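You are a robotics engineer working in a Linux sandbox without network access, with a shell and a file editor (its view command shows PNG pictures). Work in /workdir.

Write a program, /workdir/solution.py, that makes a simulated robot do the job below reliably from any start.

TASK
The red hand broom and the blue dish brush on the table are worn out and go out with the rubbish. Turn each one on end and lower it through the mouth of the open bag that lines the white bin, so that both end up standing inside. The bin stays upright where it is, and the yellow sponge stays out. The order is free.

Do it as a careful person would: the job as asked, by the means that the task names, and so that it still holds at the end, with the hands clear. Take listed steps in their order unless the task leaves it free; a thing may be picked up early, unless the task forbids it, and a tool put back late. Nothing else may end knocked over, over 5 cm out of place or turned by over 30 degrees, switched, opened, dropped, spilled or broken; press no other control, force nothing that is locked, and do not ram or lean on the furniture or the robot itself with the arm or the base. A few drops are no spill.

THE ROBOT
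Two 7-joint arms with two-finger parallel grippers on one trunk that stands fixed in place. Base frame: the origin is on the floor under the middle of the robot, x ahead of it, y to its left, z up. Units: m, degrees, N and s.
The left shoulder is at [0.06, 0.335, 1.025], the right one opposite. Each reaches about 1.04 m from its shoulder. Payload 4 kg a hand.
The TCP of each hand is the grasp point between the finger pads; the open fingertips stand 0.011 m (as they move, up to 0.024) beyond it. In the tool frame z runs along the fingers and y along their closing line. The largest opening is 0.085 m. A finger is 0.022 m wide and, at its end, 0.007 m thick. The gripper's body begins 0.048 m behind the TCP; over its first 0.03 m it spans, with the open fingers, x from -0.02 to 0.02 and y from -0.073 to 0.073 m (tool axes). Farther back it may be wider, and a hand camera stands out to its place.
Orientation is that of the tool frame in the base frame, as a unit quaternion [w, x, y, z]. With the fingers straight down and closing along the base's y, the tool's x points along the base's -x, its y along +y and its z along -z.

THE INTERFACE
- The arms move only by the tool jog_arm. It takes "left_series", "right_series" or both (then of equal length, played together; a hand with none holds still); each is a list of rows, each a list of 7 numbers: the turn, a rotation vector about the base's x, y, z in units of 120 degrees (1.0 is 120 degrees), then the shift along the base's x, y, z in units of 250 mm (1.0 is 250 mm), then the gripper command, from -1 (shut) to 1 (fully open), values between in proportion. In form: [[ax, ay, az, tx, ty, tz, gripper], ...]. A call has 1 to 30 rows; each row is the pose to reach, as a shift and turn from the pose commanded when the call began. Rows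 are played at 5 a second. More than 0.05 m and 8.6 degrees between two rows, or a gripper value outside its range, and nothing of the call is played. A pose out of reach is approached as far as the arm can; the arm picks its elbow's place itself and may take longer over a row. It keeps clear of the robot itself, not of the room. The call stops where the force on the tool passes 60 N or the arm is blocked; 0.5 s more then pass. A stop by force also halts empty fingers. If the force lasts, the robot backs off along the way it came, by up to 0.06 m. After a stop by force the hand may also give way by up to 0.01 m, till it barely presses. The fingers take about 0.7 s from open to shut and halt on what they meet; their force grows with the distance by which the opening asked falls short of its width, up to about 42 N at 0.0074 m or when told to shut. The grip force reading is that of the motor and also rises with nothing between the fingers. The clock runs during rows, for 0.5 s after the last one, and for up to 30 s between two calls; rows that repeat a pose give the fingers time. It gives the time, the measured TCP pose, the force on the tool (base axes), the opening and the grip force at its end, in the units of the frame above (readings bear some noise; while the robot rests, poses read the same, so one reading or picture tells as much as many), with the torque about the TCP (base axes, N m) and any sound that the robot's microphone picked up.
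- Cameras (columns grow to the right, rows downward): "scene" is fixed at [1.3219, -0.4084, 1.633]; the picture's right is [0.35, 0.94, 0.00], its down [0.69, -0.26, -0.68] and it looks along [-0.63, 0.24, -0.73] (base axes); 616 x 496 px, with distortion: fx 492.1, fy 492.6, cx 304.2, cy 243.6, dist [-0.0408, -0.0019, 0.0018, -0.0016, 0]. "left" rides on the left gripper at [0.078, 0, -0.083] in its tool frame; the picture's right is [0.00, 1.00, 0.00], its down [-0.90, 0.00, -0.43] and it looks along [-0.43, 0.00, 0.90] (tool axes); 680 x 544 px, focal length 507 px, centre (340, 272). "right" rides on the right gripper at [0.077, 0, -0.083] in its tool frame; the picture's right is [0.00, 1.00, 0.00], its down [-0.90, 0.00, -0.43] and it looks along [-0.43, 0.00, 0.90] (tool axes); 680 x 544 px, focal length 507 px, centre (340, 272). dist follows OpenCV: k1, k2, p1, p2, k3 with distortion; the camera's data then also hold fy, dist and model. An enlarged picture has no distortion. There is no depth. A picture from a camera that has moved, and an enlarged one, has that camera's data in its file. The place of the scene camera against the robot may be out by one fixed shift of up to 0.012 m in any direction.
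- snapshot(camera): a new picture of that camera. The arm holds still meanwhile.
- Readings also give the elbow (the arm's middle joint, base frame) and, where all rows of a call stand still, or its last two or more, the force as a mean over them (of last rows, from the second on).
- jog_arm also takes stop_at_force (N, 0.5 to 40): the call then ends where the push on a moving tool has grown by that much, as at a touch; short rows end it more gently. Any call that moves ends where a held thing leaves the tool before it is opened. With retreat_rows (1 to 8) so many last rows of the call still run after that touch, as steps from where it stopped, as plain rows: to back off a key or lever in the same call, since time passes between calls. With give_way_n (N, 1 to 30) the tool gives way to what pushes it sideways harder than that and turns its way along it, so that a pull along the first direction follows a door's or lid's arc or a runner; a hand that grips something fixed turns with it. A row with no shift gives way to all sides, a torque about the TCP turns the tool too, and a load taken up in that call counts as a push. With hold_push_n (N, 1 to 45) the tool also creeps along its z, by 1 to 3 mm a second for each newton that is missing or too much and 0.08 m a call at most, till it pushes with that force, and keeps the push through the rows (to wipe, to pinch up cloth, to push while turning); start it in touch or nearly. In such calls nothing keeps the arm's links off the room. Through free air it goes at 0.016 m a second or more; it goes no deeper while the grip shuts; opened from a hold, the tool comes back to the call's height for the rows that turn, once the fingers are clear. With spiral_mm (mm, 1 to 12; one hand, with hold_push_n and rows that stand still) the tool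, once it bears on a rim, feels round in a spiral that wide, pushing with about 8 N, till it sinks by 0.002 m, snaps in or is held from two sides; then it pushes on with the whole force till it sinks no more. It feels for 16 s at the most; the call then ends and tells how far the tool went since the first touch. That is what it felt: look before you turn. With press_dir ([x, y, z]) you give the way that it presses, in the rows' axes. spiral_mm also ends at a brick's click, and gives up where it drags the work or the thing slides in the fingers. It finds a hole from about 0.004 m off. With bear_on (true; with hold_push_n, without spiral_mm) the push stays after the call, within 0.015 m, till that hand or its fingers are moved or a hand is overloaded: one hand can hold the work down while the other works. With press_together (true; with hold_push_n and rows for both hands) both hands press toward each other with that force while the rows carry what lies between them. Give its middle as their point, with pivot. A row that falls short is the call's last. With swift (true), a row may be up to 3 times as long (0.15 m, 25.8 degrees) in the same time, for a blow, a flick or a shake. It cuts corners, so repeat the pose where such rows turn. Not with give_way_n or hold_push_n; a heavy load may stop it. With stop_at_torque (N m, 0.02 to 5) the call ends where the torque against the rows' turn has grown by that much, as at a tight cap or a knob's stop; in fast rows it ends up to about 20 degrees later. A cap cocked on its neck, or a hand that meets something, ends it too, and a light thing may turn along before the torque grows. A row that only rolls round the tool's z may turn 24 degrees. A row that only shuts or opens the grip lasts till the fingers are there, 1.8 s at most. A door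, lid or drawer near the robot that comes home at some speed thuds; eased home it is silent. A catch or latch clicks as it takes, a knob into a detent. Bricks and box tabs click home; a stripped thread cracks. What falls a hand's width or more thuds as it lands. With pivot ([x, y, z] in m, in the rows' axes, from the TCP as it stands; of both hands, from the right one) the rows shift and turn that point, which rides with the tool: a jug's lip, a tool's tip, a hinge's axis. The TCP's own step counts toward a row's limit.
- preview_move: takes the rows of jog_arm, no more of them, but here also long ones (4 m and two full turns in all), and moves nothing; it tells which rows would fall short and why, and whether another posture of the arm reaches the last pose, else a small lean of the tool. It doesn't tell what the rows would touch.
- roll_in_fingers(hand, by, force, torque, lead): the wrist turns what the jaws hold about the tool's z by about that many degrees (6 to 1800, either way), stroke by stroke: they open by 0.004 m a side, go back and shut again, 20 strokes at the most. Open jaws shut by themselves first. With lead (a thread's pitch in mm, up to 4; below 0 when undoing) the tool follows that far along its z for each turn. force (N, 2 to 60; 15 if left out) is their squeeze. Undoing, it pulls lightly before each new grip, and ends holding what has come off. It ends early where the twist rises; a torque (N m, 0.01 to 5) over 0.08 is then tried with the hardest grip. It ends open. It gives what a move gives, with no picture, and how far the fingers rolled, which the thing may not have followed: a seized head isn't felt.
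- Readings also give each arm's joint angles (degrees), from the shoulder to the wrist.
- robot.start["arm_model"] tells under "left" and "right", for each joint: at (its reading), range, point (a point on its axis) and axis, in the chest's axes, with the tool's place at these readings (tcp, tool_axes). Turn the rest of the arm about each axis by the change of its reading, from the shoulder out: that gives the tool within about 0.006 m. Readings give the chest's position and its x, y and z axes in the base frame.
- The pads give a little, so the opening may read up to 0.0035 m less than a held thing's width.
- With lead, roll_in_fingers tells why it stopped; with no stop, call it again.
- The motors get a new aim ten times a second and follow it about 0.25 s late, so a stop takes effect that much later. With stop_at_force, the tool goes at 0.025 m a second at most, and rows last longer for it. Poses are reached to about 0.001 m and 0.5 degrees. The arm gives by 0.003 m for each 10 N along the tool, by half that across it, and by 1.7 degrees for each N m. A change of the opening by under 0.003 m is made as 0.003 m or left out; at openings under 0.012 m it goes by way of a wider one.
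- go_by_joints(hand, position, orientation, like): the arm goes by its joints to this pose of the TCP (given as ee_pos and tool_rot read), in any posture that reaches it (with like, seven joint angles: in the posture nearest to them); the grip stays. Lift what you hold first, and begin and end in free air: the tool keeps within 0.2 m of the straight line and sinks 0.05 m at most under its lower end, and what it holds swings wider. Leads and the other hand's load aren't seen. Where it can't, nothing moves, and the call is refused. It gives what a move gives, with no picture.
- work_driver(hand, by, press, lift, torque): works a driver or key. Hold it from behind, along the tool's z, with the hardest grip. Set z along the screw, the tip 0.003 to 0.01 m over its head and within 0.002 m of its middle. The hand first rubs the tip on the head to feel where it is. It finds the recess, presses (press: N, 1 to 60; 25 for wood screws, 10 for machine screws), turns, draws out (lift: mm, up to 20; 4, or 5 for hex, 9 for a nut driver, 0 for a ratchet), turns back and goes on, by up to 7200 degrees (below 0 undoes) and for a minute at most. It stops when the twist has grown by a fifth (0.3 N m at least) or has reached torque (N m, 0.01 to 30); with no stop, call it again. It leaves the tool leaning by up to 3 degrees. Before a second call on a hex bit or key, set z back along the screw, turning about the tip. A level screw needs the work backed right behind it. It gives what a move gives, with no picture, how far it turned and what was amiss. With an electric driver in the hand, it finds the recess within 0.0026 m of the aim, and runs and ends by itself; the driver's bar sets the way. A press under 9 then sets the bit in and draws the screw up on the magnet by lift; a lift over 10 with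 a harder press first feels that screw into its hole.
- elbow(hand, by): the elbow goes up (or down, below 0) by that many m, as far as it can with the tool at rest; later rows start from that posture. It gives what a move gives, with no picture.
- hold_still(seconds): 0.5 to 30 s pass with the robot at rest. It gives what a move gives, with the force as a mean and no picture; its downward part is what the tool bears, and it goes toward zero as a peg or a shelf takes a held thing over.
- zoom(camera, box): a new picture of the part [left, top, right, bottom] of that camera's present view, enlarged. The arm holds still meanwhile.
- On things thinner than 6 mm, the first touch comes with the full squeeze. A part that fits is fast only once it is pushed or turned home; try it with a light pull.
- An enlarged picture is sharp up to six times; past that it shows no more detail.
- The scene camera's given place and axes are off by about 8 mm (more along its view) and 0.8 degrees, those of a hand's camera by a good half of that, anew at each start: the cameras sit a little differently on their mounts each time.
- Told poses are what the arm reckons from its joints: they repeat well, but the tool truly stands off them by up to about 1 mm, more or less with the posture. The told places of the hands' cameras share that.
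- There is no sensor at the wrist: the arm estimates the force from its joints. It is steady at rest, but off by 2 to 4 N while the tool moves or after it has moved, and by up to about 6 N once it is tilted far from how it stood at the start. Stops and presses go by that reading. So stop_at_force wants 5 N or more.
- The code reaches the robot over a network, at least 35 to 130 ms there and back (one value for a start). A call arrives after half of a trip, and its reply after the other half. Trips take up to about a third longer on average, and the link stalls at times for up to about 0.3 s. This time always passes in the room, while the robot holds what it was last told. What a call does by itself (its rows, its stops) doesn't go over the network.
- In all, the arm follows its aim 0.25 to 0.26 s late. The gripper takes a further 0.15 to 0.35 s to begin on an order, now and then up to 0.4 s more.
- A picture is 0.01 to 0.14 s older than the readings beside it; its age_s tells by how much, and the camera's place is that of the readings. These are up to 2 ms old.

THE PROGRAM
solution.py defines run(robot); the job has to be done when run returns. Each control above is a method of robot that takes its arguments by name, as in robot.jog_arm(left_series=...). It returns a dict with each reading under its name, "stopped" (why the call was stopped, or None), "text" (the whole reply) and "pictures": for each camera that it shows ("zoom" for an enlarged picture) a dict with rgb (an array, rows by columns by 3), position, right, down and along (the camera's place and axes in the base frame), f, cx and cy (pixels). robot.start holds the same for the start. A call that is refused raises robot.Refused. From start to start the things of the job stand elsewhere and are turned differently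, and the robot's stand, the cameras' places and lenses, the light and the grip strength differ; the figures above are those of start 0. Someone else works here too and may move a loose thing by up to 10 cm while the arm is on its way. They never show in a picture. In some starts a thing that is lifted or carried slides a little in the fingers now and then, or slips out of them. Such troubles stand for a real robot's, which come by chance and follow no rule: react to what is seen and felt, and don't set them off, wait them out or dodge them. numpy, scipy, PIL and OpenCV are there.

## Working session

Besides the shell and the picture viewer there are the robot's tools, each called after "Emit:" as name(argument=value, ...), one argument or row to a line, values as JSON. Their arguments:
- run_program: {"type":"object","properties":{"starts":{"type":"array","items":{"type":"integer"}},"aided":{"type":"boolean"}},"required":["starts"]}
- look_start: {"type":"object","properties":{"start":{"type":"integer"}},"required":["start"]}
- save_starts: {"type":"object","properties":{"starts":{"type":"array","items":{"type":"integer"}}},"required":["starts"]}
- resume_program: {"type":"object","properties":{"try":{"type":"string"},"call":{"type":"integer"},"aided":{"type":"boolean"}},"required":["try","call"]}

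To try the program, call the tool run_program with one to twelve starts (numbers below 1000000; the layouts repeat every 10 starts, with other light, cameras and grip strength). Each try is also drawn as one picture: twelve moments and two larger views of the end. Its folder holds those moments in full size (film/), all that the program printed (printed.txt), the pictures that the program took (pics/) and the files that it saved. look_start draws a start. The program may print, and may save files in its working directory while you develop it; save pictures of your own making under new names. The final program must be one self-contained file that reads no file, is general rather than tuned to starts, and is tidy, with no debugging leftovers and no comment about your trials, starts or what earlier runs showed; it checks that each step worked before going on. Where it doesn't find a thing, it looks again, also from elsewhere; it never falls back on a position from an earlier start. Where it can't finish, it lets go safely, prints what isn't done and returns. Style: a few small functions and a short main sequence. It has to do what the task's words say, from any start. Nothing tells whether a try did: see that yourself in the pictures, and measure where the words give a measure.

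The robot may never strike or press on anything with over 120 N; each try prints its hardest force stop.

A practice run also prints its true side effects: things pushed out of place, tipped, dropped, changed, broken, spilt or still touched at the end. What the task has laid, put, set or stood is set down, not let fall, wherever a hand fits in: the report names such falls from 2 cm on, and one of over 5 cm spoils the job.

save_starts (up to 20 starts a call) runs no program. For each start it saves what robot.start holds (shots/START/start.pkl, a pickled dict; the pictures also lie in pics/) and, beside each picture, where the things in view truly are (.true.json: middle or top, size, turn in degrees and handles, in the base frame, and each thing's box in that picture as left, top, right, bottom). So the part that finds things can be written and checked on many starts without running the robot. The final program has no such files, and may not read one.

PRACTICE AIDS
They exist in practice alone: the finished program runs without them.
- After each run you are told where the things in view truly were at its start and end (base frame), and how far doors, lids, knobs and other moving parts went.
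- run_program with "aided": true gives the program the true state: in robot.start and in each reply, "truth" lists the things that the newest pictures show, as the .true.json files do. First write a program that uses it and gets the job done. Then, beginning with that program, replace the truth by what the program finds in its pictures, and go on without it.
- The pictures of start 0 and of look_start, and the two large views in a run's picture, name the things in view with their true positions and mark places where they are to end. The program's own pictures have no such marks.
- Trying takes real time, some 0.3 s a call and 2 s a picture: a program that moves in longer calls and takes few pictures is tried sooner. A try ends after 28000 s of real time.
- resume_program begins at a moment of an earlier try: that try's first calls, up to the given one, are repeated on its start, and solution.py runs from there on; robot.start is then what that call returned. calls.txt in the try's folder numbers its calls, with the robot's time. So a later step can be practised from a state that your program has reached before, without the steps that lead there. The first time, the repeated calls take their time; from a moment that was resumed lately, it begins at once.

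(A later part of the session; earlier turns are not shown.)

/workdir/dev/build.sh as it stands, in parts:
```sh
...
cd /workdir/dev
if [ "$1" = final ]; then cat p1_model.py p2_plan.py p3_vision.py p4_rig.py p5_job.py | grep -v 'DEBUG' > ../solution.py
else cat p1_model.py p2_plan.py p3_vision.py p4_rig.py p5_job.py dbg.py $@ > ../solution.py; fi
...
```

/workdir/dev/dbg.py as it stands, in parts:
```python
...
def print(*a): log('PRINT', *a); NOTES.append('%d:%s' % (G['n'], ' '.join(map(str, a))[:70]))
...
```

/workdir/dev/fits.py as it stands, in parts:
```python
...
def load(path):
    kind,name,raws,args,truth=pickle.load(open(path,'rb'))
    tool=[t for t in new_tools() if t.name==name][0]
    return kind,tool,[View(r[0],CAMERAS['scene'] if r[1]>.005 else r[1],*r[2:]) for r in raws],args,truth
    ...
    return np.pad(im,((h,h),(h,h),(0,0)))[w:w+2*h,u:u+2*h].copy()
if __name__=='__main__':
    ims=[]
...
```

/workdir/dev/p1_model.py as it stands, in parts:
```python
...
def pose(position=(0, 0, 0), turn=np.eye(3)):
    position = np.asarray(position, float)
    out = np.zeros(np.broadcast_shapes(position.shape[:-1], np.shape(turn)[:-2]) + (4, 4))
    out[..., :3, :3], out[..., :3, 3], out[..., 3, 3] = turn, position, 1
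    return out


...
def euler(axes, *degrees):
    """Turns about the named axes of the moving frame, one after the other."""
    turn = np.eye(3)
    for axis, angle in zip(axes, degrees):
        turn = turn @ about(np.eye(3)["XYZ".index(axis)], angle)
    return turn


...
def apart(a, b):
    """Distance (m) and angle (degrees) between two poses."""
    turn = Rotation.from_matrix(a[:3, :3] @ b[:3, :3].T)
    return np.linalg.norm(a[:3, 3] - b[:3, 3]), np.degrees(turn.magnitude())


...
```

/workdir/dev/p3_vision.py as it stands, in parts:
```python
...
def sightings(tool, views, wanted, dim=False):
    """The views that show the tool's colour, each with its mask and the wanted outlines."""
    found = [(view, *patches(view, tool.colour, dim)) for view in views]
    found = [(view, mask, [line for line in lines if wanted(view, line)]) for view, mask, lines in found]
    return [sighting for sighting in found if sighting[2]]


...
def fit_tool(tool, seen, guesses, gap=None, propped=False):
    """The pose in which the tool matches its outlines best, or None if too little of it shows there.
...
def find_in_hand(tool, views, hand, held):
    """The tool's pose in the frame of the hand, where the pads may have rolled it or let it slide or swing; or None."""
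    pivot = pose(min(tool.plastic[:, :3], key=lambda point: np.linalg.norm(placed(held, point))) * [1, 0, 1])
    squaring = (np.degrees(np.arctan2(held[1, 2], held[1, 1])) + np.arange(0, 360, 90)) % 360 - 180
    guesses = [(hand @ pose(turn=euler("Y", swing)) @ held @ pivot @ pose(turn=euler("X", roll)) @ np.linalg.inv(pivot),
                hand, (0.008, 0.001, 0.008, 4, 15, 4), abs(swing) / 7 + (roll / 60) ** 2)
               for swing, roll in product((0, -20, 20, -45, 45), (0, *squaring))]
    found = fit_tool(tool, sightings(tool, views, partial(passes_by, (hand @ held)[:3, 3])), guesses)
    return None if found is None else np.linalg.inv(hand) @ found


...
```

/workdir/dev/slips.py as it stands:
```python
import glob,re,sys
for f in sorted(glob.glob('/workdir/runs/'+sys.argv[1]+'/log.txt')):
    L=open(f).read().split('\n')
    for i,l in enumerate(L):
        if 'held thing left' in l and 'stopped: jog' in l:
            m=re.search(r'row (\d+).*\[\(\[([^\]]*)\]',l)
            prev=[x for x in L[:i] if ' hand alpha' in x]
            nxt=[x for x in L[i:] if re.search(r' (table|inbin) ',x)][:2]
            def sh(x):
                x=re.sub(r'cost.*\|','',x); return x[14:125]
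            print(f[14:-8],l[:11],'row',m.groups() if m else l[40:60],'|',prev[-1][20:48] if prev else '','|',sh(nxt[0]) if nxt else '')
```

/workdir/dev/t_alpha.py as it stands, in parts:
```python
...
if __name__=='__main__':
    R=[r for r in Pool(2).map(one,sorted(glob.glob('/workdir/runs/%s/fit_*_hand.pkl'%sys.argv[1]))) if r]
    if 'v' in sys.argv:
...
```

```bash
cd /workdir/dev; python3 slips.py '0[345]*' | cut -c1-230 | head -70; for s in 51 55 57; do echo; echo $s; cut -c1-90 ../runs/040_start$s/printed.txt | sort | uniq -c; done; echo 66; cut -c1-100 ../runs/044_start66/printed.txt | sort | uniq -c
```

```text
034_start0 [ 25  47.2] row ('5', '0.6237, -0.0183, 0.8993') | lpha -54 tcp [-106.    0.    | table dish brush [ 0.701 -0.541  0.77 ] yaw  -34 tilt   0 lean 90  err [1 1 0] true yaw -34 tilt 0
034_start0 [ 91 168.6] row ('3', '0.6524, 0.0184, 1.1058') | alpha -48 tcp [-106.  -14.   |  table dish brush [ 0.701 -0.541  0.77 ] yaw  -34 tilt   1 lean 90  err [1 1 0] true yaw -34 tilt 0
034_start0 [125 229.8] row ('20', '0.7182, 0.1486, 0.9813') | alpha -48 tcp [-106.   -8.   |  table dish brush [ 0.702 -0.54   0.77 ] yaw  -34 tilt   2 lean 90  err [2 2 0] true yaw -34 tilt 0
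034_start0 [202 374.2] row ('5', '0.6911, 0.2282, 0.8649') | alpha -48 tcp [-106.   -8.   |  table dish brush [ 0.702 -0.541  0.769] yaw  -34 tilt   3 lean 90  err [ 2  1 -1] true yaw -34 tilt 0
034_start0 [314 566.9] row ('8', '0.7108, 0.2581, 0.9949') | alpha -48 tcp [-106.   -8.   |  table dish brush [ 0.701 -0.542  0.769] yaw  -34 tilt   4 lean 90  err [ 1  0 -1] true yaw -34 tilt 0
034_start0 [344 621.6] row ('5', '0.6928, 0.2808, 0.8642') | alpha -48 tcp [-106.   -8.   |  table dish brush [ 0.702 -0.54   0.769] yaw  -34 tilt   4 lean 90  err [ 2  2 -1] true yaw -34 tilt 0
034_start0 [374 675.7] row ('5', '0.6764, 0.3027, 0.8532') | alpha -48 tcp [-106.   -8.   |  table dish brush [ 0.702 -0.541  0.769] yaw  -34 tilt   4 lean 90  err [ 2  1 -1] true yaw -34 tilt 0
034_start0 [455 823.5] row ('9', '0.6459, 0.3168, 0.9905') | alpha -48 tcp [-106.   -8.   |  table dish brush [ 0.701 -0.541  0.769] yaw  -34 tilt   5 lean 90  err [ 1  1 -1] true yaw -34 tilt 0
034_start0 [487 884.4] row ('5', '0.6387, 0.4223, 0.849') | alpha -48 tcp [-107.    0.   |  table dish brush [ 0.702 -0.541  0.769] yaw  -34 tilt   5 lean 90  err [ 2  1 -1] true yaw -34 tilt 0
034_start0 [524 959.7] row ('7', '0.6589, 0.4143, 1.0328') |  alpha -48 tcp [-107.    0.  | 1 table dish brush [ 0.701 -0.541  0.769] yaw  -34 tilt   5 lean 90  err [ 1  1 -1] true yaw -34 tilt 0
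034_start0 [594 1069.9 row ('5', '0.6179, -0.4843, 0.9331') | d alpha -48 tcp [-97.   0.   | 15 table dish brush [ 0.662 -0.513  0.77 ] yaw  -40 tilt   0 lean 90  err [2 2 0] true yaw -40 tilt 4
034_start0 [750 1308.8 row ('5', '0.5967, -0.4426, 0.8616') | d alpha -48 tcp [-97.  -0.   | 45 table dish brush [ 0.663 -0.502  0.77 ] yaw  -46 tilt   0 lean 90  err [2 4 0] true yaw -45 tilt 0
034_start0 [932 1588.3 row ('5', '0.6489, -0.4899, 0.865') | d alpha -48 tcp [-97.   0.   | 80 table dish brush [ 0.742 -0.483  0.77 ] yaw    8 tilt   0 lean 90  err [ 0 -1  0] true yaw 8 tilt 4
034_start0 [988 1677.3 row ('20', '0.7439, -0.6178, 1.0611') | d alpha -48 tcp [-97.   0.   | 90 table dish brush [ 0.818 -0.419  0.77 ] yaw   23 tilt   0 lean 90  err [3 1 0] true yaw 23 tilt 0
034_start0 [1011 1716. row ('4', '0.7209, -0.4578, 0.8439') | nd alpha -48 tcp [-97.   0.  | 194 table dish brush [ 0.814 -0.417  0.77 ] yaw   24 tilt   0 lean 90  err [2 0 0] true yaw 23 tilt 4
034_start0 [1039 1765. row ('7', '0.6096, -0.5227, 0.87') | nd alpha -48 tcp [-97.   0.  | 199 table dish brush [ 0.733 -0.527  0.77 ] yaw   -5 tilt   0 lean 90  err [2 1 0] true yaw -5 tilt 0
034_start0 [1065 1804. row ('9', '0.6753, -0.5186, 0.9945') | nd alpha -48 tcp [-97.   0.  | 
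034_start13 [ 68  96.6] row ('11', '0.7007, 0.4938, 1.0743') | alpha -54 tcp [-106.   -0.   |  table dish brush [ 0.728 -0.362  0.77 ] yaw   -5 tilt   0 lean 90  err [-3  2  0] true yaw -5 tilt 0
034_start13 [241 367.5] row ('11', '0.6753, -0.2469, 0.9203') | alpha -48 tcp [-97.  -0.   5 |  table dish brush [ 0.719 -0.224  0.77 ] yaw   18 tilt   0 lean 90  err [-3  1  0] true yaw 18 tilt 0
034_start13 [333 501.0] row ('6', '0.6771, -0.251, 0.9441') | alpha -48 tcp [-97.   0.   5 |  table dish brush [ 0.664 -0.189  0.767] yaw   47 tilt 100 lean 86  err [-7 -1  0] true yaw 48 tilt 96
034_start13 [410 627.0] row ('5', '0.5939, -0.2499, 0.8652') | alpha -48 tcp [-96.  13. -11 |  table dish brush [ 0.609 -0.156  0.764] yaw  -26 tilt 149 lean 84  err [-10   9   2] true yaw -22 tilt 135
034_start13 [445 688.6] row ('20', '0.6932, -0.1459, 0.9952') | alpha -48 tcp [-96.   6. -20 |  table dish brush [ 0.752 -0.308  0.764] yaw  -24 tilt 149 lean 84  err [1 5 2] true yaw -26 tilt 142
034_start13 [508 793.5] row ('5', '0.6727, -0.2535, 0.8647') | alpha -48 tcp [-97.   0.   5 |  table dish brush [ 0.745 -0.312  0.767] yaw  -27 tilt 100 lean 86  err [-6  5  1] true yaw -28 tilt 100
034_start13 [538 843.5] row ('4', '0.6599, -0.2783, 0.8381') |  alpha -48 tcp [-96. -13. -1 | 2 table dish brush [ 0.745 -0.32   0.767] yaw  -33 tilt 100 lean 86  err [-2  5  1] true yaw -34 tilt 104
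034_start13 [568 895.1] row ('5', '0.6578, -0.2776, 0.8523') |  alpha -48 tcp [-96. -13. -1 | 8 table dish brush [ 0.75  -0.306  0.764] yaw  -28 tilt 149 lean 84  err [1 4 1] true yaw -27 tilt 138
034_start13 [636 1004.9 row ('20', '0.7318, -0.2779, 1.1431') |  alpha -48 tcp [-96. -13. -1 | 20 table dish brush [ 0.913 -0.189  0.77 ] yaw  -36 tilt   0 lean 90  err [-3  3  0] true yaw -37 tilt 4
036_start0 [ 24  54.1] row ('5', '0.6241, -0.017, 1.0949') |  | table hand broom [1.044 0.664 0.789] yaw -127 tilt   1 lean 90  err [581 567 759] true yaw -95 tilt 177 !!ERR
036_start0 [ 56 113.1] row ('7', '0.6178, -0.4857, 1.0566') |  | table dish brush [ 0.684 -0.486  0.767] yaw  -45 tilt 100 lean 86  err [13  5  5] true yaw -45 tilt 142
036_start0 [ 74 136.9] row ('4', '0.5974, -0.4228, 0.8952') |  |  table dish brush [ 0.677 -0.483  0.764] yaw  -44 tilt 149 lean 84  err [ 5 -1  1] true yaw -43 tilt 138
036_start0 [ 94 163.2] row ('4', '0.6826, -0.4942, 0.8443') | alpha 90 tcp [16.  9. -7.] - |  table dish brush [ 0.651 -0.493  0.764] yaw  -44 tilt 149 lean 84  err [2 3 2] true yaw -46 tilt 142
036_start0 [149 259.0] row ('5', '0.5787, -0.4237, 0.9246') | alpha -48 tcp [-96.  -6. -20 |  table dish brush [ 0.687 -0.462  0.764] yaw  -42 tilt 149 lean 84  err [ 32 -27   1] true yaw -33 tilt 138 !!E
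036_start0 [176 290.4] row ('4', '0.5754, -0.371, 0.9012') | alpha -48 tcp [-96.  -7. -20 |  table dish brush [ 0.642 -0.448  0.767] yaw  -39 tilt 100 lean 86  err [ 6 -2  1] true yaw -40 tilt 100
036_start0 [238 368.7] row ('7', '0.5586, -0.3877, 1.0283') | alpha -48 tcp [-96. -13. -11 |  table dish brush [ 0.631 -0.452  0.766] yaw  -54 tilt  99 lean 86  err [ 51 -42   4] true yaw -43 tilt 135 !!E
036_start0 [259 392.3] row ('6', '0.5106, -0.3307, 0.9706') | alpha -48 tcp [-96. -13. -11 |  table dish brush NONE cover 1.00 truth [0.453, -0.749, 0.012]
036_start13 [118 162.7] row ('6', '0.6308, 0.4662, 0.9757') | alpha -48 tcp [-107.    0.   |  table hand broom [0.708 0.419 0.781] yaw  -31 tilt 176 lean 87  err [ 3 -5  1] true yaw -33 tilt 177
036_start13 [180 240.4] row ('4', '0.6132, 0.4848, 0.9069') | alpha -48 tcp [-107.    1.   |  table hand broom [0.708 0.441 0.781] yaw  -24 tilt 175 lean 87  err [1 7 1] true yaw -28 tilt 177
036_start13 [263 342.5] row ('4', '0.611, 0.4908, 0.9001') | alpha -48 tcp [-107.    1.   |  table hand broom [0.711 0.453 0.781] yaw  -25 tilt 173 lean 87  err [0 6 1] true yaw -25 tilt 177
036_start13 [303 391.0] row ('4', '0.6125, 0.4953, 0.8913') | alpha -48 tcp [-107.    2.   |  table hand broom [0.713 0.465 0.781] yaw  -19 tilt 172 lean 87  err [ 0 11  1] true yaw -22 tilt 177
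036_start13 [387 494.7] row ('4', '0.6131, 0.501, 0.9101') | alpha -48 tcp [-107.    2.   |  table hand broom [0.711 0.479 0.781] yaw  -13 tilt 170 lean 87  err [-1 11  1] true yaw -18 tilt 177
036_start13 [426 542.6] row ('5', '0.6093, 0.5029, 0.947') | alpha -48 tcp [-107.    3.   |  table hand broom [0.702 0.477 0.781] yaw  -20 tilt 169 lean 87  err [-3  4  1] true yaw -16 tilt 177
036_start13 [465 593.3] row ('6', '0.5929, 0.5088, 0.9685') | alpha -48 tcp [-107.    3.   |  table hand broom [0.687 0.482 0.781] yaw  -11 tilt 169 lean 87  err [ 4 -4  1] true yaw -13 tilt 177
036_start13 [616 780.8] row ('4', '0.5548, 0.5195, 0.8955') | alpha -48 tcp [-107.    4.   |  table hand broom [0.664 0.514 0.781] yaw   -7 tilt 165 lean 87  err [-5 10  1] true yaw -7 tilt 177
036_start13 [641 819.2] row ('5', '0.6289, -0.3542, 0.934') | alpha -48 tcp [-107.    4.   |  table dish brush [ 0.716 -0.352  0.77 ] yaw   -6 tilt   0 lean 90  err [-4  3  0] true yaw -7 tilt 4
036_start13 [731 943.6] row ('5', '0.5901, -0.3384, 0.9363') | alpha -48 tcp [-97.   0.   5 |  table dish brush [ 0.678 -0.347  0.77 ] yaw  -10 tilt   0 lean 90  err [-4  2  1] true yaw -10 tilt 1
036_start8 [ 29  57.8] row ('6', '0.6288, 0.4405, 0.9066') |  | table hand broom [0.718 0.402 0.768] yaw  -28 tilt  89 lean 90  err [-7  4  0] true yaw -28 tilt 90
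036_start8 [ 54  91.0] row ('6', '0.6452, 0.4706, 0.8783') | lpha -54 tcp [-106.   -0.    | table dish brush [ 0.753 -0.204  0.77 ] yaw -164 tilt   0 lean 90  err [1 5 0] true yaw -164 tilt 0
036_start8 [179 283.2] row ('3', '0.5469, 0.4873, 0.8905') | alpha -48 tcp [-107.    1.   |  table hand broom [0.655 0.483 0.781] yaw   -3 tilt 176 lean 87  err [-15   7   1] true yaw -5 tilt 177
036_start8 [267 399.0] row ('4', '0.513, 0.4907, 0.8848') | alpha -48 tcp [-107.    1.   |  table hand broom [0.618 0.499 0.781] yaw    3 tilt 173 lean 87  err [-7  7  2] true yaw 2 tilt 177
036_start8 [284 419.7] row ('5', '0.5115, 0.4927, 0.9205') | alpha -48 tcp [-107.    1.   |  table hand broom [0.61  0.504 0.781] yaw    5 tilt 172 lean 86  err [-2  7  2] true yaw 2 tilt 177
036_start8 [302 442.4] row ('4', '0.5002, 0.4939, 0.8987') | alpha -48 tcp [-107.    1.   |  table hand broom [0.607 0.51  0.781] yaw   -1 tilt 171 lean 86  err [-3  3  2] true yaw 1 tilt 177
036_start8 [320 465.6] row ('3', '0.4977, 0.5068, 0.8844') | alpha -48 tcp [-107.    1.   |  table hand broom [0.6   0.518 0.781] yaw    5 tilt 171 lean 86  err [-4  8  9] true yaw 2 tilt 180
036_start8 [474 790.7] row ('9', '0.7437, -0.2888, 0.8792') | alpha -90 tcp [15.  0. 11.]  |  table dish brush [ 0.822 -0.2    0.764] yaw  -40 tilt 149 lean 84  err [-3 13  1] true yaw -39 tilt 138
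036_start8 [624 1033.0 row ('9', '0.6501, -0.1782, 1.0943') |  alpha -48 tcp [-96.   7. -2 | 3 table dish brush [ 0.732 -0.124  0.764] yaw   -5 tilt 149 lean 84  err [-9 15  2] true yaw -16 tilt 142
036_start8 [663 1118.8 row ('5', '0.6398, -0.1142, 0.9523') |  alpha -48 tcp [-96.   7. -2 | 9 table dish brush [ 0.712 -0.12   0.764] yaw  -19 tilt 150 lean 84  err [-4  5  2] true yaw -14 tilt 165
037_start0 [ 91 178.4] row ('18', '0.776, 0.0207, 1.2017') | alpha -54 tcp [-106.   -0.   |  table hand broom [ 0.771 -0.022  0.768] yaw  115 tilt  90 lean 90  err [ 0 -1  0] true yaw 114 tilt 90
037_start0 [150 284.4] row ('3', '0.6645, 0.0446, 0.8328') | alpha -48 tcp [-106.    5.   |  table hand broom [0.715 0.144 0.768] yaw   57 tilt  91 lean 90  err [4 7 0] true yaw 56 tilt 90
037_start0 [183 354.1] row ('13', '0.7554, 0.0848, 1.0389') | alpha -48 tcp [-106.    8.   |  table hand broom [0.832 0.173 0.781] yaw   90 tilt 177 lean 87  err [1 2 1] true yaw 90 tilt 177
037_start0 [245 457.9] row ('5', '0.7133, 0.098, 0.8876') | alpha -48 tcp [-107.    0.   |  table hand broom [0.716 0.224 0.781] yaw   84 tilt 177 lean 87  err [4 3 1] true yaw 84 tilt 177
037_start0 [304 558.9] row ('3', '0.6662, 0.1359, 0.8351') | alpha -48 tcp [-106.    1.   |  table hand broom [0.725 0.228 0.781] yaw   58 tilt 177 lean 87  err [4 4 1] true yaw 58 tilt 177
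037_start0 [333 614.8] row ('3', '0.6652, 0.1346, 0.8353') | alpha -48 tcp [-107.    0.   |  table hand broom [0.723 0.226 0.781] yaw   58 tilt 177 lean 87  err [4 3 1] true yaw 58 tilt 177
037_start13 [ 32  62.2] row ('15', '0.7165, -0.1285, 0.9717') | lpha -48 tcp [-97.   0.   5. | table dish brush [ 0.77  -0.112  0.77 ] yaw  -68 tilt   0 lean 90  err [-2  3  0] true yaw -68 tilt 0
037_start13 [ 79 132.6] row ('3', '0.649, -0.1363, 0.8354') | alpha -48 tcp [-97.   2.  -1 |  table dish brush [ 0.742 -0.16   0.77 ] yaw  -14 tilt   0 lean 90  err [-4  2  0] true yaw -15 tilt 4
037_start13 [150 264.6] row ('9', '0.7803, 0.3957, 1.1942') | alpha -54 tcp [-106.   -0.   |  table hand broom [0.81  0.412 0.789] yaw -179 tilt   0 lean 90  err [  22   17 -101] true yaw 138 tilt 82 !!ER
037_start13 [227 429.7] row ('3', '0.564, 0.5806, 0.8347') | alpha -48 tcp [-107.    0.   |  table hand broom [0.642 0.518 0.781] yaw  -42 tilt 177 lean 87  err [-5  4  1] true yaw -37 tilt 177
037_start8 [ 71 125.6] row ('3', '0.6423, -0.2083, 0.8351') | alpha -48 tcp [-97.   0.  -6 |  table dish brush [ 0.721 -0.281  0.77 ] yaw  -45 tilt   0 lean 90  err [-1  6  0] true yaw -46 tilt 4
037_start8 [ 94 169.1] row ('17', '0.7534, -0.2132, 1.1539') | alpha -48 tcp [-97.  -0.   5 |  table dish brush [ 0.859 -0.207  0.764] yaw  -85 tilt 150 lean 84  err [ 1 12  2] true yaw -87 tilt 142
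037_start8 [122 228.5] row ('3', '0.8438, -0.1175, 0.8352') | alpha -135 tcp [-92.  -6. -2 |  table dish brush [ 0.794 -0.194  0.767] yaw -131 tilt 100 lean 86  err [1 7 1] true yaw -131 tilt 104
037_start8 [154 301.1] row ('16', '0.7483, -0.3075, 0.8277') | alpha -105 tcp [16. -9.  6.] |  table dish brush [ 0.743 -0.354  0.767] yaw  158 tilt 100 lean 86  err [0 3 0] true yaw 158 tilt 96
037_start8 [218 405.7] row ('3', '0.6231, -0.2851, 0.8343') | alpha -48 tcp [-96.  13. -11 |  table dish brush [ 0.694 -0.356  0.767] yaw  -42 tilt 101 lean 86  err [ 2 10  0] true yaw -42 tilt 100
037_start9 [ 28  53.4] row ('3', '0.5456, -0.462, 0.835') | lpha -48 tcp [-97.   0.   5. | table dish brush [ 0.628 -0.409  0.77 ] yaw   31 tilt   0 lean 90  err [-2 -2  0] true yaw 31 tilt 4

51
      1 Not done: the hand broom is not in the bin.
      1 the dish brush is not in the hand
     17 the hand broom is not in the hand
      2 the left arm stopped: stopped in row 11 (left hand): the held thing left the tool; the com
      1 the left arm stopped: stopped in row 8 (left hand): the held thing left the tool; the comm
      1 the right arm stopped: stopped in row 10 (right hand): the held thing left the tool; the c
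      1 the right arm stopped: stopped in row 14 (right hand): the held thing left the tool; the c
      1 the right arm stopped: stopped in row 2 (right hand): the force on the tool changed by as 
      1 the right arm stopped: stopped in row 6 (right hand): the held thing left the tool; the co

55
      1 Not done: the dish brush is not in the bin.
      2 no hand can take the dish brush where it lies
      2 the dish brush is not in the hand
      1 the hand broom is not in the hand
      1 the hand broom is out of sight
      1 the left arm stopped: stopped in row 17 (left hand): the held thing left the tool; the com
      1 the left arm stopped: stopped in row 19 (left hand): the held thing left the tool; the com
      1 the left arm stopped: stopped in row 4 (left hand): the held thing left the tool; the comm
      1 the left arm stopped: stopped in row 5 (left hand): the held thing left the tool; the comm
      1 the left arm stopped: stopped in row 6 (left hand): the held thing left the tool; the comm
      1 the left arm stopped: stopped in row 9 (left hand): the held thing left the tool; the comm
      1 the right arm stopped: stopped in row 12 (right hand): the held thing left the tool; the c
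      1 the right arm stopped: stopped in row 20 (right hand): the held thing left the tool; the c
      1 the right arm stopped: stopped in row 6 (right hand): the held thing left the tool; the co

57
      1 the dish brush is not in the hand
      3 the hand broom is not in the hand
      1 the left arm stopped: stopped in row 10 (left hand): the held thing left the tool; the com
      1 the left arm stopped: stopped in row 2 (left hand): the force on the tool changed by as mu
      1 the left arm stopped: stopped in row 4 (left hand): the held thing left the tool; the comm
      1 the left arm stopped: stopped in row 6 (left hand): the held thing left the tool; the comm
      1 the left arm stopped: stopped in row 7 (left hand): the held thing left the tool; the comm
      1 the right arm stopped: stopped in row 11 (right hand): the held thing left the tool; the c
      1 the right arm stopped: stopped in row 12 (right hand): the held thing left the tool; the c
      1 the right arm stopped: stopped in row 8 (right hand): the held thing left the tool; the co
66
      1 the dish brush is not in the hand
      4 the hand broom is not in the hand
      1 the left arm stopped: stopped in row 11 (left hand): the held thing left the tool; the commanded pos
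      1 the left arm stopped: stopped in row 4 (left hand): the held thing left the tool; the commanded pose
      1 the left arm stopped: stopped in row 6 (left hand): the held thing left the tool; the commanded pose
      3 the left arm stopped: stopped in row 7 (left hand): the held thing left the tool; the commanded pose
      1 the left arm stopped: stopped in row 9 (left hand): the held thing left the tool; the commanded pose
```

```bash
cd /workdir/dev; export OMP_NUM_THREADS=1 OPENBLAS_NUM_THREADS=1; python3 relset.py | grep "^056"; python3 t_alpha.py '056*' d v; python3 t_alpha.py '056*' h v; for s in 60 61 62 68; do grep "insertion" ../runs/056_start$s/log.txt | tail -30 | grep -v "drop 0.0[1-9]" | cut -c1-170 | tail -4; echo; done; cat > /tmp/mm2.sh <<'E'
E
grep -n "hand alpha" ../runs/056_start61/log.txt | cut -c1-200; ls ../runs/056_start61/pics | tr '\n' ' ' | sed 's/[0-9]*_[a-z]*.json//g'
```

```text
056_60 foot [33. -4.] top [ 85. -21.] bristles  -12 fwd  14 side  -1 -> c [ 67. -46.] h [ 91. -63.] z 0.872 e 1
056_61 foot [23. -9.] top [ 65. -44.] bristles  -25 fwd  14 side  -3 -> c [ 65. -41.] h [ 91. -60.] z 0.874 e 1
056_62 foot [39.  2.] top [86. 18.] bristles   38 fwd  12 side  -4 -> c [69. 42.] h [94. 60.] z 0.873 e 0
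056_68 foot [43. -4.] top [85. -9.] bristles   99 fwd  -3 side -11 -> c [80. -6.] h [93. -7.] z 0.870 e 0
056_60/41 true [-56.   0.] prior [-56.   0.] err [-0.2  0. ] 0 e1 [-2. -1.  2.]
056_61/06 true [-57.   3.] prior [-56.   2.] err [-0.4 -1.1] 0 e1 [  2.   4. -22.]
056_62/11 true [-57.  -0.] prior [-57.  -0.] err [-0.5  0.2] 0 e0 [ 2.  1. -1.]
056_68/77 true [-49.  -6.] prior [-56.  -5.] err [0.5 1.9] 0 e0 [ 2. -2. -1.]
4 mean [-0.147  0.267] sd [0.399 1.077] p90 [0.515 1.676] max [0.53  1.937] true side sd 3.273660456081889
056_60/47 true [-38.   0.] prior [-37.   0.] err [0.9 0.3] 0 e0 [ 2. -2. -2.]
056_61/12 true [-38.  -0.] prior [-37.  -1.] err [ 0.  -0.3] 0 e0 [ 2. -1.  3.]
056_62/22 true [-38.  -0.] prior [-36.   0.] err [1.  0.7] 0 e0 [ 2. -3.  3.]
056_68/83 true [-38.  -0.] prior [-35.   0.] err [1.  0.9] 0 e0 [4. 0. 1.]
4 mean [0.737 0.396] sd [0.412 0.478] p90 [0.994 0.851] max [0.995 0.911] true side sd 0.24789522011923915
[213 455.0] insertion right drop 0.000 cost 0.030 gaps 0.012 0.018 cont 0.945 q [-22  57 -46  58  -3  53  67] corner [ 0.11  -0.075] foot [ 0.749 -0.235] z 0.972 tilt 78
[239 506.2] insertion right drop 0.000 cost 0.013 gaps 0.018 0.017 cont 0.045 q [ 34  57  41  48  14  70 -80] corner [-0.11  -0.075] foot [ 0.764 -0.3  ] z 1.005 tilt 84
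[255 530.3] insertion right drop 0.000 cost 0.011 gaps 0.020 0.016 cont 0.040 q [ 37  58  50  49   4  69 -74] corner [-0.11  -0.075] foot [ 0.764 -0.295] z 1.007 tilt 84
[262 549.4] insertion right drop 0.000 cost 0.011 gaps 0.020 0.016 cont 0.040 q [ 37  58  50  49   4  69 -75] corner [-0.11  -0.075] foot [ 0.764 -0.295] z 1.007 tilt 84

[ 63 120.5] insertion left drop 0.000 cost 0.011 gaps 0.018 0.017 cont 0.040 q [ 12  69 -23  17 -14  62  51] corner [-0.11  -0.075] foot [ 0.842 -0.042] z 1.005 tilt 84
[ 63 120.5] insertion right drop 0.003 cost 0.059 gaps 0.012 0.011 cont 0.013 q [  9  59 -23  35   2  50  31] corner [-0.11  -0.075] foot [ 0.836 -0.043] z 1.008 tilt 78
[ 81 146.3] insertion left drop 0.000 cost 0.009 gaps 0.017 0.017 cont 0.035 q [ 12  69 -24  16 -11  62  48] corner [-0.11  -0.075] foot [ 0.841 -0.037] z 1.004 tilt 84
[ 88 164.2] insertion left drop 0.000 cost 0.012 gaps 0.017 0.016 cont 0.040 q [ 12  69 -25  16 -11  62  49] corner [-0.11  -0.075] foot [ 0.842 -0.042] z 1.002 tilt 84

[121 200.3] insertion left drop 0.001 cost 0.031 gaps 0.012 0.013 cont 0.022 q [  2  53 -28  53   1  36  29] corner [-0.11  -0.075] foot [0.817 0.055] z 1.007 tilt 82
[121 200.3] insertion right drop 0.003 cost 0.064 gaps 0.011 0.014 cont 0.010 q [ 38  70  44  12 -17  61 -26] corner [ 0.11  -0.075] foot [0.853 0.036] z 1.007 tilt 83
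[137 220.9] insertion left drop 0.001 cost 0.026 gaps 0.012 0.014 cont 0.024 q [  2  52 -27  53  -1  38  32] corner [-0.11  -0.075] foot [0.812 0.057] z 1.006 tilt 83
[146 244.0] insertion left drop 0.001 cost 0.028 gaps 0.012 0.013 cont 0.024 q [  2  52 -27  54  -1  38  32] corner [-0.11  -0.075] foot [0.814 0.056] z 1.008 tilt 82

[419 839.2] insertion left drop 0.001 cost 0.016 gaps 0.017 0.014 cont 0.027 q [ 37  69  29  14  16  79 -68] corner [0.11  0.075] foot [0.813 0.061] z 1.005 tilt 84
[419 839.2] insertion right drop 0.001 cost 0.015 gaps 0.015 0.014 cont 0.027 q [ 18  53 -17  50   5  31  12] corner [0.11  0.075] foot [0.812 0.06 ] z 1.006 tilt 84
[436 862.3] insertion left drop 0.000 cost 0.010 gaps 0.019 0.014 cont 0.028 q [ 36  69  29  12  13  82 -66] corner [0.11  0.075] foot [0.81 0.06] z 1.004 tilt 84
[443 880.4] insertion left drop 0.000 cost 0.013 gaps 0.017 0.014 cont 0.027 q [ 37  70  30  12  14  81 -66] corner [0.11  0.075] foot [0.813 0.061] z 1.006 tilt 84

8:[ 27  46.1] 4 hand alpha -57 tcp [-97.   0.   6.] -> alpha -55 tcp [-93.  -0.   5.] w [(0.0248, 28.4)] [ 0.765 -0.414  0.769] yaw    0 tilt   2 lean 88 cost 15 cov 1.00 marg 4.4 | err [43  0 -1] tru
9:[ 31  47.8] 5 hand alpha -57 tcp [-97.   0.   6.] -> alpha -56 tcp [-92.  -0.   6.] w [(0.0248, 29.0)] [ 0.766 -0.413  0.828] yaw    0 tilt   1 lean 89 cost 15 cov 1.00 marg 6.2 | err [44  0  0] tru
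11:[ 38  67.1] 6 hand alpha -56 tcp [-92.  -0.   6.] -> alpha -57 tcp [-72.  -1.   9.] w [(0.0248, 29.0)] [ 0.79  -0.002  1.29 ] yaw    3 tilt  94 lean  7 cost 41 cov 0.89 marg 7.7 | err [  2   4 -22]
23:[ 77 143.7] 10 hand alpha -54 tcp [-106.    0.   20.] -> alpha -53 tcp [-106.   -0.   19.] w [(0.0216, 28.5)] [0.715 0.398 0.788] yaw   17 tilt   1 lean 89 cost 6 cov 1.00 marg 7.9 | err [ 0 -1 -1]
24:[ 81 146.3] 11 hand alpha -54 tcp [-106.    0.   20.] -> alpha -52 tcp [-105.   -0.   18.] w [(0.0216, 29.4)] [0.713 0.397 0.848] yaw   17 tilt   1 lean 89 cost 5 cov 1.00 marg 9.3 | err [-1 -1 -1]
26:[ 88 164.2] 12 hand alpha -52 tcp [-105.   -0.   18.] -> alpha -53 tcp [-103.   -0.   21.] w [(0.0216, 28.3)] [0.779 0.003 1.293] yaw   -8 tilt  98 lean 11 cost 14 cov 1.00 marg 8.8 | err [ 2 -1  3
 000_left.png  000_right.png  000_scene.png  007_left.png  015_right.png  016_left.png  017_right.png  018_scene.png  025_left.png  026_right.png  027_scene.png  032_left.png  033_right.png  034_scene.png  036_left.png  037_right.png  038_scene.png  045_left.png  046_right.png  047_scene.png  056_scene.png  057_right.png  059_scene.png  060_right.png  071_left.png  072_right.png  073_scene.png  077_left.png  078_right.png  079_scene.png  087_left.png  088_right.png  089_scene.png  093_left.png  094_right.png  095_scene.png  097_left.png  098_right.png  099_scene.png  108_left.png  109_right.png  110_scene.png  117_scene.png  118_left.png  120_scene.png  121_left.png  132_left.png  133_right.png  134_scene.png 
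```

```bash
cd /workdir/dev; export OMP_NUM_THREADS=1 OPENBLAS_NUM_THREADS=1; head -18 ../runs/056_start61/log.txt | cut -c1-260; python3 fits.py 056_start61/fit_03 056_start61/fit_04 056_start61/fit_06; grep -n "def tile" -A8 data.py
```

```text
[ 14  24.0] bin 3 [ 0.821 -0.002 89.847] clarity 18 err [-4. -2.] -0.2
[ 14  24.0] 1 table dish brush [ 0.779 -0.421  0.77 ] yaw   -2 tilt   0 lean 90 cost 3 cov 1.00 marg 6.2 | err [ 7 -2  0] true yaw -2 tilt 0
[ 14  24.0] 2 table hand broom [0.713 0.402 0.789] yaw   18 tilt   0 lean 90 cost 4 cov 1.00 marg 11.6 | err [-2  4  0] true yaw 18 tilt 0
[ 14  24.0] insertion left drop 0.002 cost 0.039 gaps 0.011 0.027 cont 0.945 q [ 17  72   4  12 -37  65  50] corner [-0.11  -0.075] foot [ 0.829 -0.021] z 0.973 tilt 78
[ 14  24.0] insertion right drop 0.001 cost 0.036 gaps 0.012 0.028 cont 0.945 q [ 16  72  -2  12 -30  64  50] corner [ 0.11  -0.075] foot [0.828 0.019] z 0.973 tilt 78
[ 21  39.9] bin 3 [ 0.821 -0.002 89.684] clarity 11 err [-4. -2.] -0.3
[ 21  39.9] 3 table dish brush [ 0.77  -0.417  0.77 ] yaw   -2 tilt   1 lean 90 cost 14 cov 1.00 marg 18.3 | err [-2  2  0] true yaw -2 tilt 0
[ 27  46.1] 4 hand alpha -57 tcp [-97.   0.   6.] -> alpha -55 tcp [-93.  -0.   5.] w [(0.0248, 28.4)] [ 0.765 -0.414  0.769] yaw    0 tilt   2 lean 88 cost 15 cov 1.00 marg 4.4 | err [43  0 -1] true yaw 1 tilt 0 !!ERR
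[ 31  47.8] 5 hand alpha -57 tcp [-97.   0.   6.] -> alpha -56 tcp [-92.  -0.   6.] w [(0.0248, 29.0)] [ 0.766 -0.413  0.828] yaw    0 tilt   1 lean 89 cost 15 cov 1.00 marg 6.2 | err [44  0  0] true yaw 1 tilt 0 !!ERR
[ 31  47.8] insertion right drop 0.001 cost 0.038 gaps 0.012 0.027 cont 0.945 q [ 17  72   4  12 -36  65  47] corner [ 0.11  -0.075] foot [0.829 0.017] z 0.969 tilt 78
[ 38  67.1] 6 hand alpha -56 tcp [-92.  -0.   6.] -> alpha -57 tcp [-72.  -1.   9.] w [(0.0248, 29.0)] [ 0.79  -0.002  1.29 ] yaw    3 tilt  94 lean  7 cost 41 cov 0.89 marg 7.7 | err [  2   4 -22] true yaw 0 tilt 95 !!ERR
[ 38  67.1] bin 3 [ 0.82  -0.002 90.41 ] clarity 21 err [-5. -2.] 0.4
[ 38  67.1] insertion right drop 0.009 cost 0.063 gaps 0.010 0.023 cont 0.945 q [ 17  73   3  12 -33  65  42] corner [0.11  0.075] foot [0.823 0.013] z 0.956 tilt 76
[ 45  91.0] release at [0.856 0.052 0.936] F [-1.0, 0.7, -0.2] {'dish': ([0.853, 0.046, 0.886], -130.0, 76, [[0.866, 0.064, 0.948]])}
[ 48  92.9] released {'dish': ([0.866, 0.065, 0.874], -128.0, 67, [[0.885, 0.091, 0.932]])}
[ 58 114.2] 7 inbin dish brush [0.865 0.06  0.874] yaw -123 tilt  71 lean 19 cost 24 cov 1.00 marg 1.4 | err [-1 -5  0] true yaw -128 tilt 67
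[ 63 120.5] bin 3 [ 0.822 -0.002 90.24 ] clarity 17 err [-3. -2.] 0.2
[ 63 120.5] 8 table hand broom [0.714 0.402 0.789] yaw   18 tilt   0 lean 90 cost 4 cov 1.00 marg 12.2 | err [-1  4  0] true yaw 18 tilt 0
/workdir/runs/056_start61/fit_03_table.pkl [ 0.77  -0.417  0.77 ] [0.772, -0.419, 0.77] [-0.173 -0.125 -0.027  0.06  -0.039  0.157  0.012  0.145  0.056  0.229 -0.272  0.247] [0, 0, 0]
/workdir/runs/056_start61/fit_04_hand.pkl [ 0.765 -0.414  0.769] [0.722, -0.414, 0.77] [ 0.385  0.062 -0.32  -0.326  0.104 -0.475  0.159 -0.145 -0.035  0.008  0.004  0.164] [0, 0, 0]
/workdir/runs/056_start61/fit_06_hand.pkl [ 0.79  -0.002  1.29 ] [0.788, -0.006, 1.312] [ 2.324 -0.109 -1.076  0.074 -0.093  0.036  0.832  0.628 -0.391 -0.167 -0.446 -0.583  0.328 -0.181  0.039] [0, 0, 0]
7:def tile(ims,cols,scale=1,out='/tmp/m.png'):
8-    ims=[cv2.resize(np.ascontiguousarray(i if i.ndim==3 else np.dstack([i]*3)),None,fx=scale,fy=scale,interpolation=cv2.INTER_AREA) for i in ims]
9-    h=max(i.shape[0] for i in ims); w=max(i.shape[1] for i in ims); M=np.zeros((h*((len(ims)+cols-1)//cols),w*cols,3),np.uint8)
10-    for j,i in enumerate(ims): M[h*(j//cols):h*(j//cols)+i.shape[0],w*(j%cols):w*(j%cols)+i.shape[1]]=i
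11-    cv2.imwrite(out,M[:,:,::-1])
12-SPONGE={0:(.937,-.35),1:(.983,-.295),2:(.968,-.252),3:(.98,-.338),4:(.875,-.247),5:(.914,-.293),6:(.923,-.302),7:(.986,-.289),8:(.978,-.24),9:(.883,-.351)}
13-def sponge(i): return np.array([(SPONGE[i][0]+.035*np.cos(a),SPONGE[i][1]+.035*np.sin(a),.770,.01) for a in np.linspace(0,6.28,10)])
```

View /tmp/m.png

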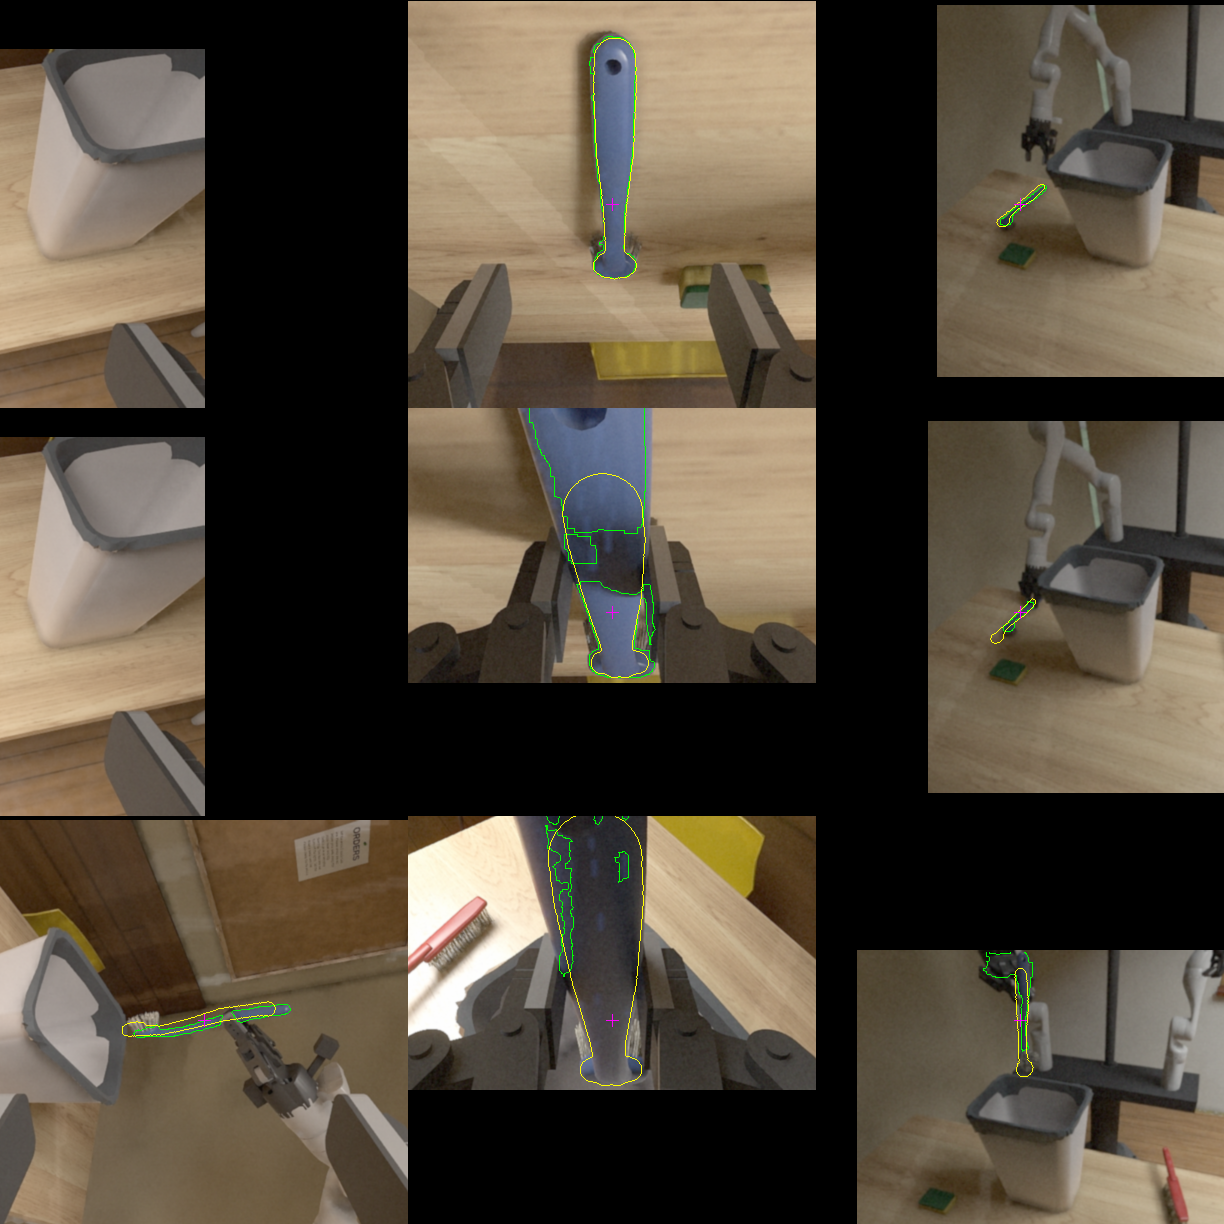

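```bash
cd /workdir/dev; export OMP_NUM_THREADS=1 OPENBLAS_NUM_THREADS=1; cat t_hand.py; cat > t_hand2.py <<'E'
from fits import *
from multiprocessing import Pool
def one(p):
    kind,name,raws,(hand,held),t=pickle.load(open(p,'rb'))
    if not t or np.linalg.norm(hand[:3,3]-t['centre'])>.16: return
    kind,tool,views,(hand,held),t=load(p); H=find_in_hand(tool,views,hand,held); none=H is None; H=held if none else H
    e=(hand@H)[:3,3]-t['centre']; e0=(hand@held)[:3,3]-t['centre']
    return p[14:-9].replace('start','').replace('fit_',''),name[0],1000*e@(hand@H)[:3,0],1000*np.linalg.norm(e),1000*np.linalg.norm(e0),1000*apart(np.linalg.inv(H),np.linalg.inv(held))[0],none
if __name__=='__main__':
    R=[r for r in Pool(2).map(one,sorted(glob.glob('/workdir/runs/%s/fit_*_hand.pkl'%sys.argv[1]))) if r]; pickle.dump(R,open(sys.argv[2],'wb'))
    E=np.array([r[2:6] for r in R]); print(len(R),'along p50/90/99',np.percentile(abs(E[:,0]),[50,90,99]).round(),'all',np.percentile(E[:,1],[50,90,99]).round(),'n>15',(E[:,1]>15).sum(),'refused',(E[:,3]>25).sum(),'wrongly',((E[:,3]>25)&(E[:,2]<15)).sum())
    for r in R:
        if abs(r[2])>12 or r[5]>25: print('%s %s along %.0f err %.0f prior err %.0f moved %.0f %s'%r)
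E
ls ../runs/*/fit_*_hand.pkl | wc -l; time python3 t_hand2.py '0[345]*' /tmp/h0.pkl | head -50
```

```text
from fits import *
from multiprocessing import Pool
def one(p):
    kind,tool,views,(hand,held),t=load(p)
    if not t or t['centre'][2]<.75 or (hand[2,2]<-.3 and hand[2,0]>0 and .93<hand[2,3]<1.05 and abs((hand@held)[2,0])>.8): return
    hp=(-.065,0,-.006) if tool.name[0]=='d' else (-.086,0,.024)
    def err(P):
        c=P[:3,3]-t['centre']; h=placed(P,hp)[0]-t['handles'][0]; f=1000*(c+(c-h)*1.5); ax=f@P[:3,0]; return abs(ax),np.linalg.norm(f-ax*P[:3,0])
    H=find_in_hand(tool,views,hand,held); d,a=(0,0) if H is None else apart(np.linalg.inv(H),np.linalg.inv(held))
    return p[14:-9],err(hand@held),err(hand@(held if H is None else H)),err(hand@(H if d>.016 or a>6 else held)),'%s %.0f>%.0f/%.0f'%(tool.name[0],*[np.degrees(np.arccos((hand@X)[2,2])) for X in(held,held if H is None else H)],t['tilt']),a
if __name__=='__main__':
    R=[r for r in Pool(2).map(one,sorted(glob.glob('/workdir/runs/02[3-9]*/fit_*_hand.pkl'))) if r]; R=[r for r in R if r[1][1]<90 and r[1][0]<40]
    for k,n in((1,'prior'),(2,'fit'),(3,'used')): print(n,np.percentile([r[k] for r in R],[50,90,97,100],axis=0).T.round().astype(int).tolist(),end=' ')
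    print(len(R),[r[0] for r in R if r[3][1]>r[1][1]+15])
    if 'v' in sys.argv: print(' | '.join('%s %d>%d %s'%(r[0].replace('start','').replace('fit_',''),r[1][1],r[3][1],r[4]) for r in R if max(r[1][1],r[3][1])>17 or r[5]>25))
746
456 along p50/90/99 [ 4. 11. 37.] all [ 6. 21. 59.] n>15 62 refused 0 wrongly 0
034_13/119 d along -12 err 13 prior err 15 moved 4 False
034_13/83 d along -26 err 29 prior err 27 moved 4 False
034_13/84 d along -26 err 29 prior err 41 moved 3 False
036_13/107 d along -12 err 16 prior err 47 moved 3 False
036_13/116 d along -13 err 18 prior err 50 moved 3 False
036_13/87 d along -12 err 13 prior err 58 moved 2 False
036_8/101 d along -13 err 13 prior err 40 moved 8 False
036_8/104 d along -20 err 21 prior err 72 moved 6 False
036_8/107 d along -18 err 18 prior err 51 moved 11 False
036_8/12 h along -16 err 25 prior err 53 moved 6 False
036_8/15 h along -13 err 13 prior err 49 moved 3 False
036_8/26 h along -17 err 17 prior err 63 moved 1 False
036_8/43 h along -26 err 27 prior err 158 moved 4 False
037_17/12 d along -13 err 14 prior err 16 moved 7 False
037_17/13 d along -14 err 15 prior err 16 moved 6 False
037_17/14 d along -14 err 15 prior err 17 moved 2 False
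037_7/04 d along -104 err 104 prior err 104 moved 5 False
037_7/05 d along -105 err 105 prior err 105 moved 4 False
037_7/06 d along -102 err 102 prior err 104 moved 4 False
037_8/12 d along -17 err 18 prior err 18 moved 5 False
037_9/10 d along -31 err 39 prior err 68 moved 24 False
039_1/04 d along -13 err 13 prior err 8 moved 7 False
039_12/09 d along -21 err 21 prior err 18 moved 5 False
039_12/44 h along -18 err 34 prior err 38 moved 4 False
039_12/55 h along -14 err 39 prior err 31 moved 8 False
039_12/56 h along -14 err 34 prior err 31 moved 6 False
039_12/68 h along -13 err 39 prior err 32 moved 7 False
039_12/74 h along -13 err 39 prior err 32 moved 6 False
039_12/75 h along -13 err 33 prior err 32 moved 4 False
039_12/76 h along -12 err 42 prior err 33 moved 5 False
039_17/12 d along -13 err 13 prior err 11 moved 3 False
039_17/13 d along -15 err 15 prior err 11 moved 5 False
039_17/14 d along -13 err 13 prior err 15 moved 2 False
039_7/10 d along -12 err 12 prior err 16 moved 6 False
039_7/11 d along -13 err 13 prior err 16 moved 5 False
039_7/12 d along -13 err 14 prior err 16 moved 2 False
056_61/04 d along 43 err 43 prior err 48 moved 4 False
056_61/05 d along 44 err 44 prior err 48 moved 4 False
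056_61/06 d along 22 err 23 prior err 43 moved 20 False
056_68/29 d along 16 err 28 prior err 33 moved 6 False
real	1m25.471s
user	2m24.301s
sys	0m14.626s
```

```bash
cd /workdir/dev; export OMP_NUM_THREADS=1 OPENBLAS_NUM_THREADS=1; python3 - <<'E'
s=open('p3_vision.py').read()
old=s[s.index("    guesses = [(hand @ pose(turn=euler(\"Y\", swing))"):s.index("    found = fit_tool(tool, sightings(tool, views, partial(passes_by")]
new='''    slides = [slide for slide in 0.022 * np.r_[-5:0, 1:6] if abs(pivot[0, 3] - slide) < 0.125]
    changes = [*product((0, -20, 20, -45, 45), (0, *squaring), [0]), *product([0], [0], slides)]
    guesses = [(hand @ pose(turn=euler("Y", swing)) @ held @ pivot @ pose([slide, 0, 0], euler("X", roll)) @ np.linalg.inv(pivot),
                hand, (0.008, 0.001, 0.008, 4, 15, 4), abs(swing) / 7 + (roll / 60) ** 2 + HC * abs(slide) ** 0.5)
               for swing, roll, slide in changes]
'''
s=s.replace(old,new)
open('p3_vision.py','w').write(s)
E
time P="HC=14" python3 t_hand2.py '0[345]*' /tmp/h1.pkl | head -70
```

```text
456 along p50/90/99 [ 4. 11. 29.] all [ 6. 19. 55.] n>15 58 refused 10 wrongly 1
034_13/119 d along -12 err 13 prior err 15 moved 4 False
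034_13/83 d along -26 err 29 prior err 27 moved 4 False
034_13/84 d along -26 err 29 prior err 41 moved 3 False
036_13/107 d along -12 err 16 prior err 47 moved 3 False
036_13/116 d along -13 err 18 prior err 50 moved 3 False
036_13/87 d along -12 err 13 prior err 58 moved 2 False
036_8/101 d along -13 err 13 prior err 40 moved 8 False
036_8/104 d along -20 err 21 prior err 72 moved 6 False
036_8/107 d along -18 err 18 prior err 51 moved 11 False
036_8/12 h along -16 err 25 prior err 53 moved 6 False
036_8/15 h along -13 err 13 prior err 49 moved 3 False
036_8/26 h along -17 err 17 prior err 63 moved 1 False
036_8/43 h along 34 err 144 prior err 158 moved 43 False
037_17/12 d along -13 err 14 prior err 16 moved 7 False
037_17/13 d along -14 err 15 prior err 16 moved 6 False
037_7/04 d along -1 err 5 prior err 104 moved 103 False
037_7/05 d along -1 err 3 prior err 105 moved 105 False
037_7/06 d along -0 err 5 prior err 104 moved 105 False
037_8/12 d along -17 err 18 prior err 18 moved 5 False
037_8/50 d along -55 err 61 prior err 12 moved 48 False
037_9/10 d along -31 err 39 prior err 68 moved 24 False
039_1/04 d along -13 err 13 prior err 8 moved 7 False
039_12/09 d along -21 err 21 prior err 18 moved 5 False
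039_12/44 h along -18 err 34 prior err 38 moved 4 False
039_12/55 h along -14 err 39 prior err 31 moved 8 False
039_12/56 h along -14 err 34 prior err 31 moved 6 False
039_12/68 h along -13 err 39 prior err 32 moved 7 False
039_12/74 h along -13 err 39 prior err 32 moved 6 False
039_12/75 h along -13 err 33 prior err 32 moved 4 False
039_12/76 h along -12 err 42 prior err 33 moved 5 False
039_17/12 d along -13 err 13 prior err 11 moved 3 False
039_17/13 d along -15 err 15 prior err 11 moved 5 False
039_17/24 h along -26 err 27 prior err 5 moved 21 False
039_7/10 d along -12 err 12 prior err 16 moved 6 False
039_7/11 d along -13 err 13 prior err 16 moved 5 False
039_7/12 d along -13 err 14 prior err 16 moved 2 False
045_60/05 d along -26 err 27 prior err 7 moved 21 False
056_61/04 d along 3 err 3 prior err 48 moved 45 False
056_61/05 d along 1 err 2 prior err 48 moved 47 False
056_61/06 d along -1 err 3 prior err 43 moved 44 False
056_68/27 d along 46 err 54 prior err 23 moved 48 False
056_68/28 d along 45 err 53 prior err 24 moved 47 False
056_68/29 d along 16 err 28 prior err 33 moved 6 False
real	1m44.213s
user	2m48.394s
sys	0m22.880s
```

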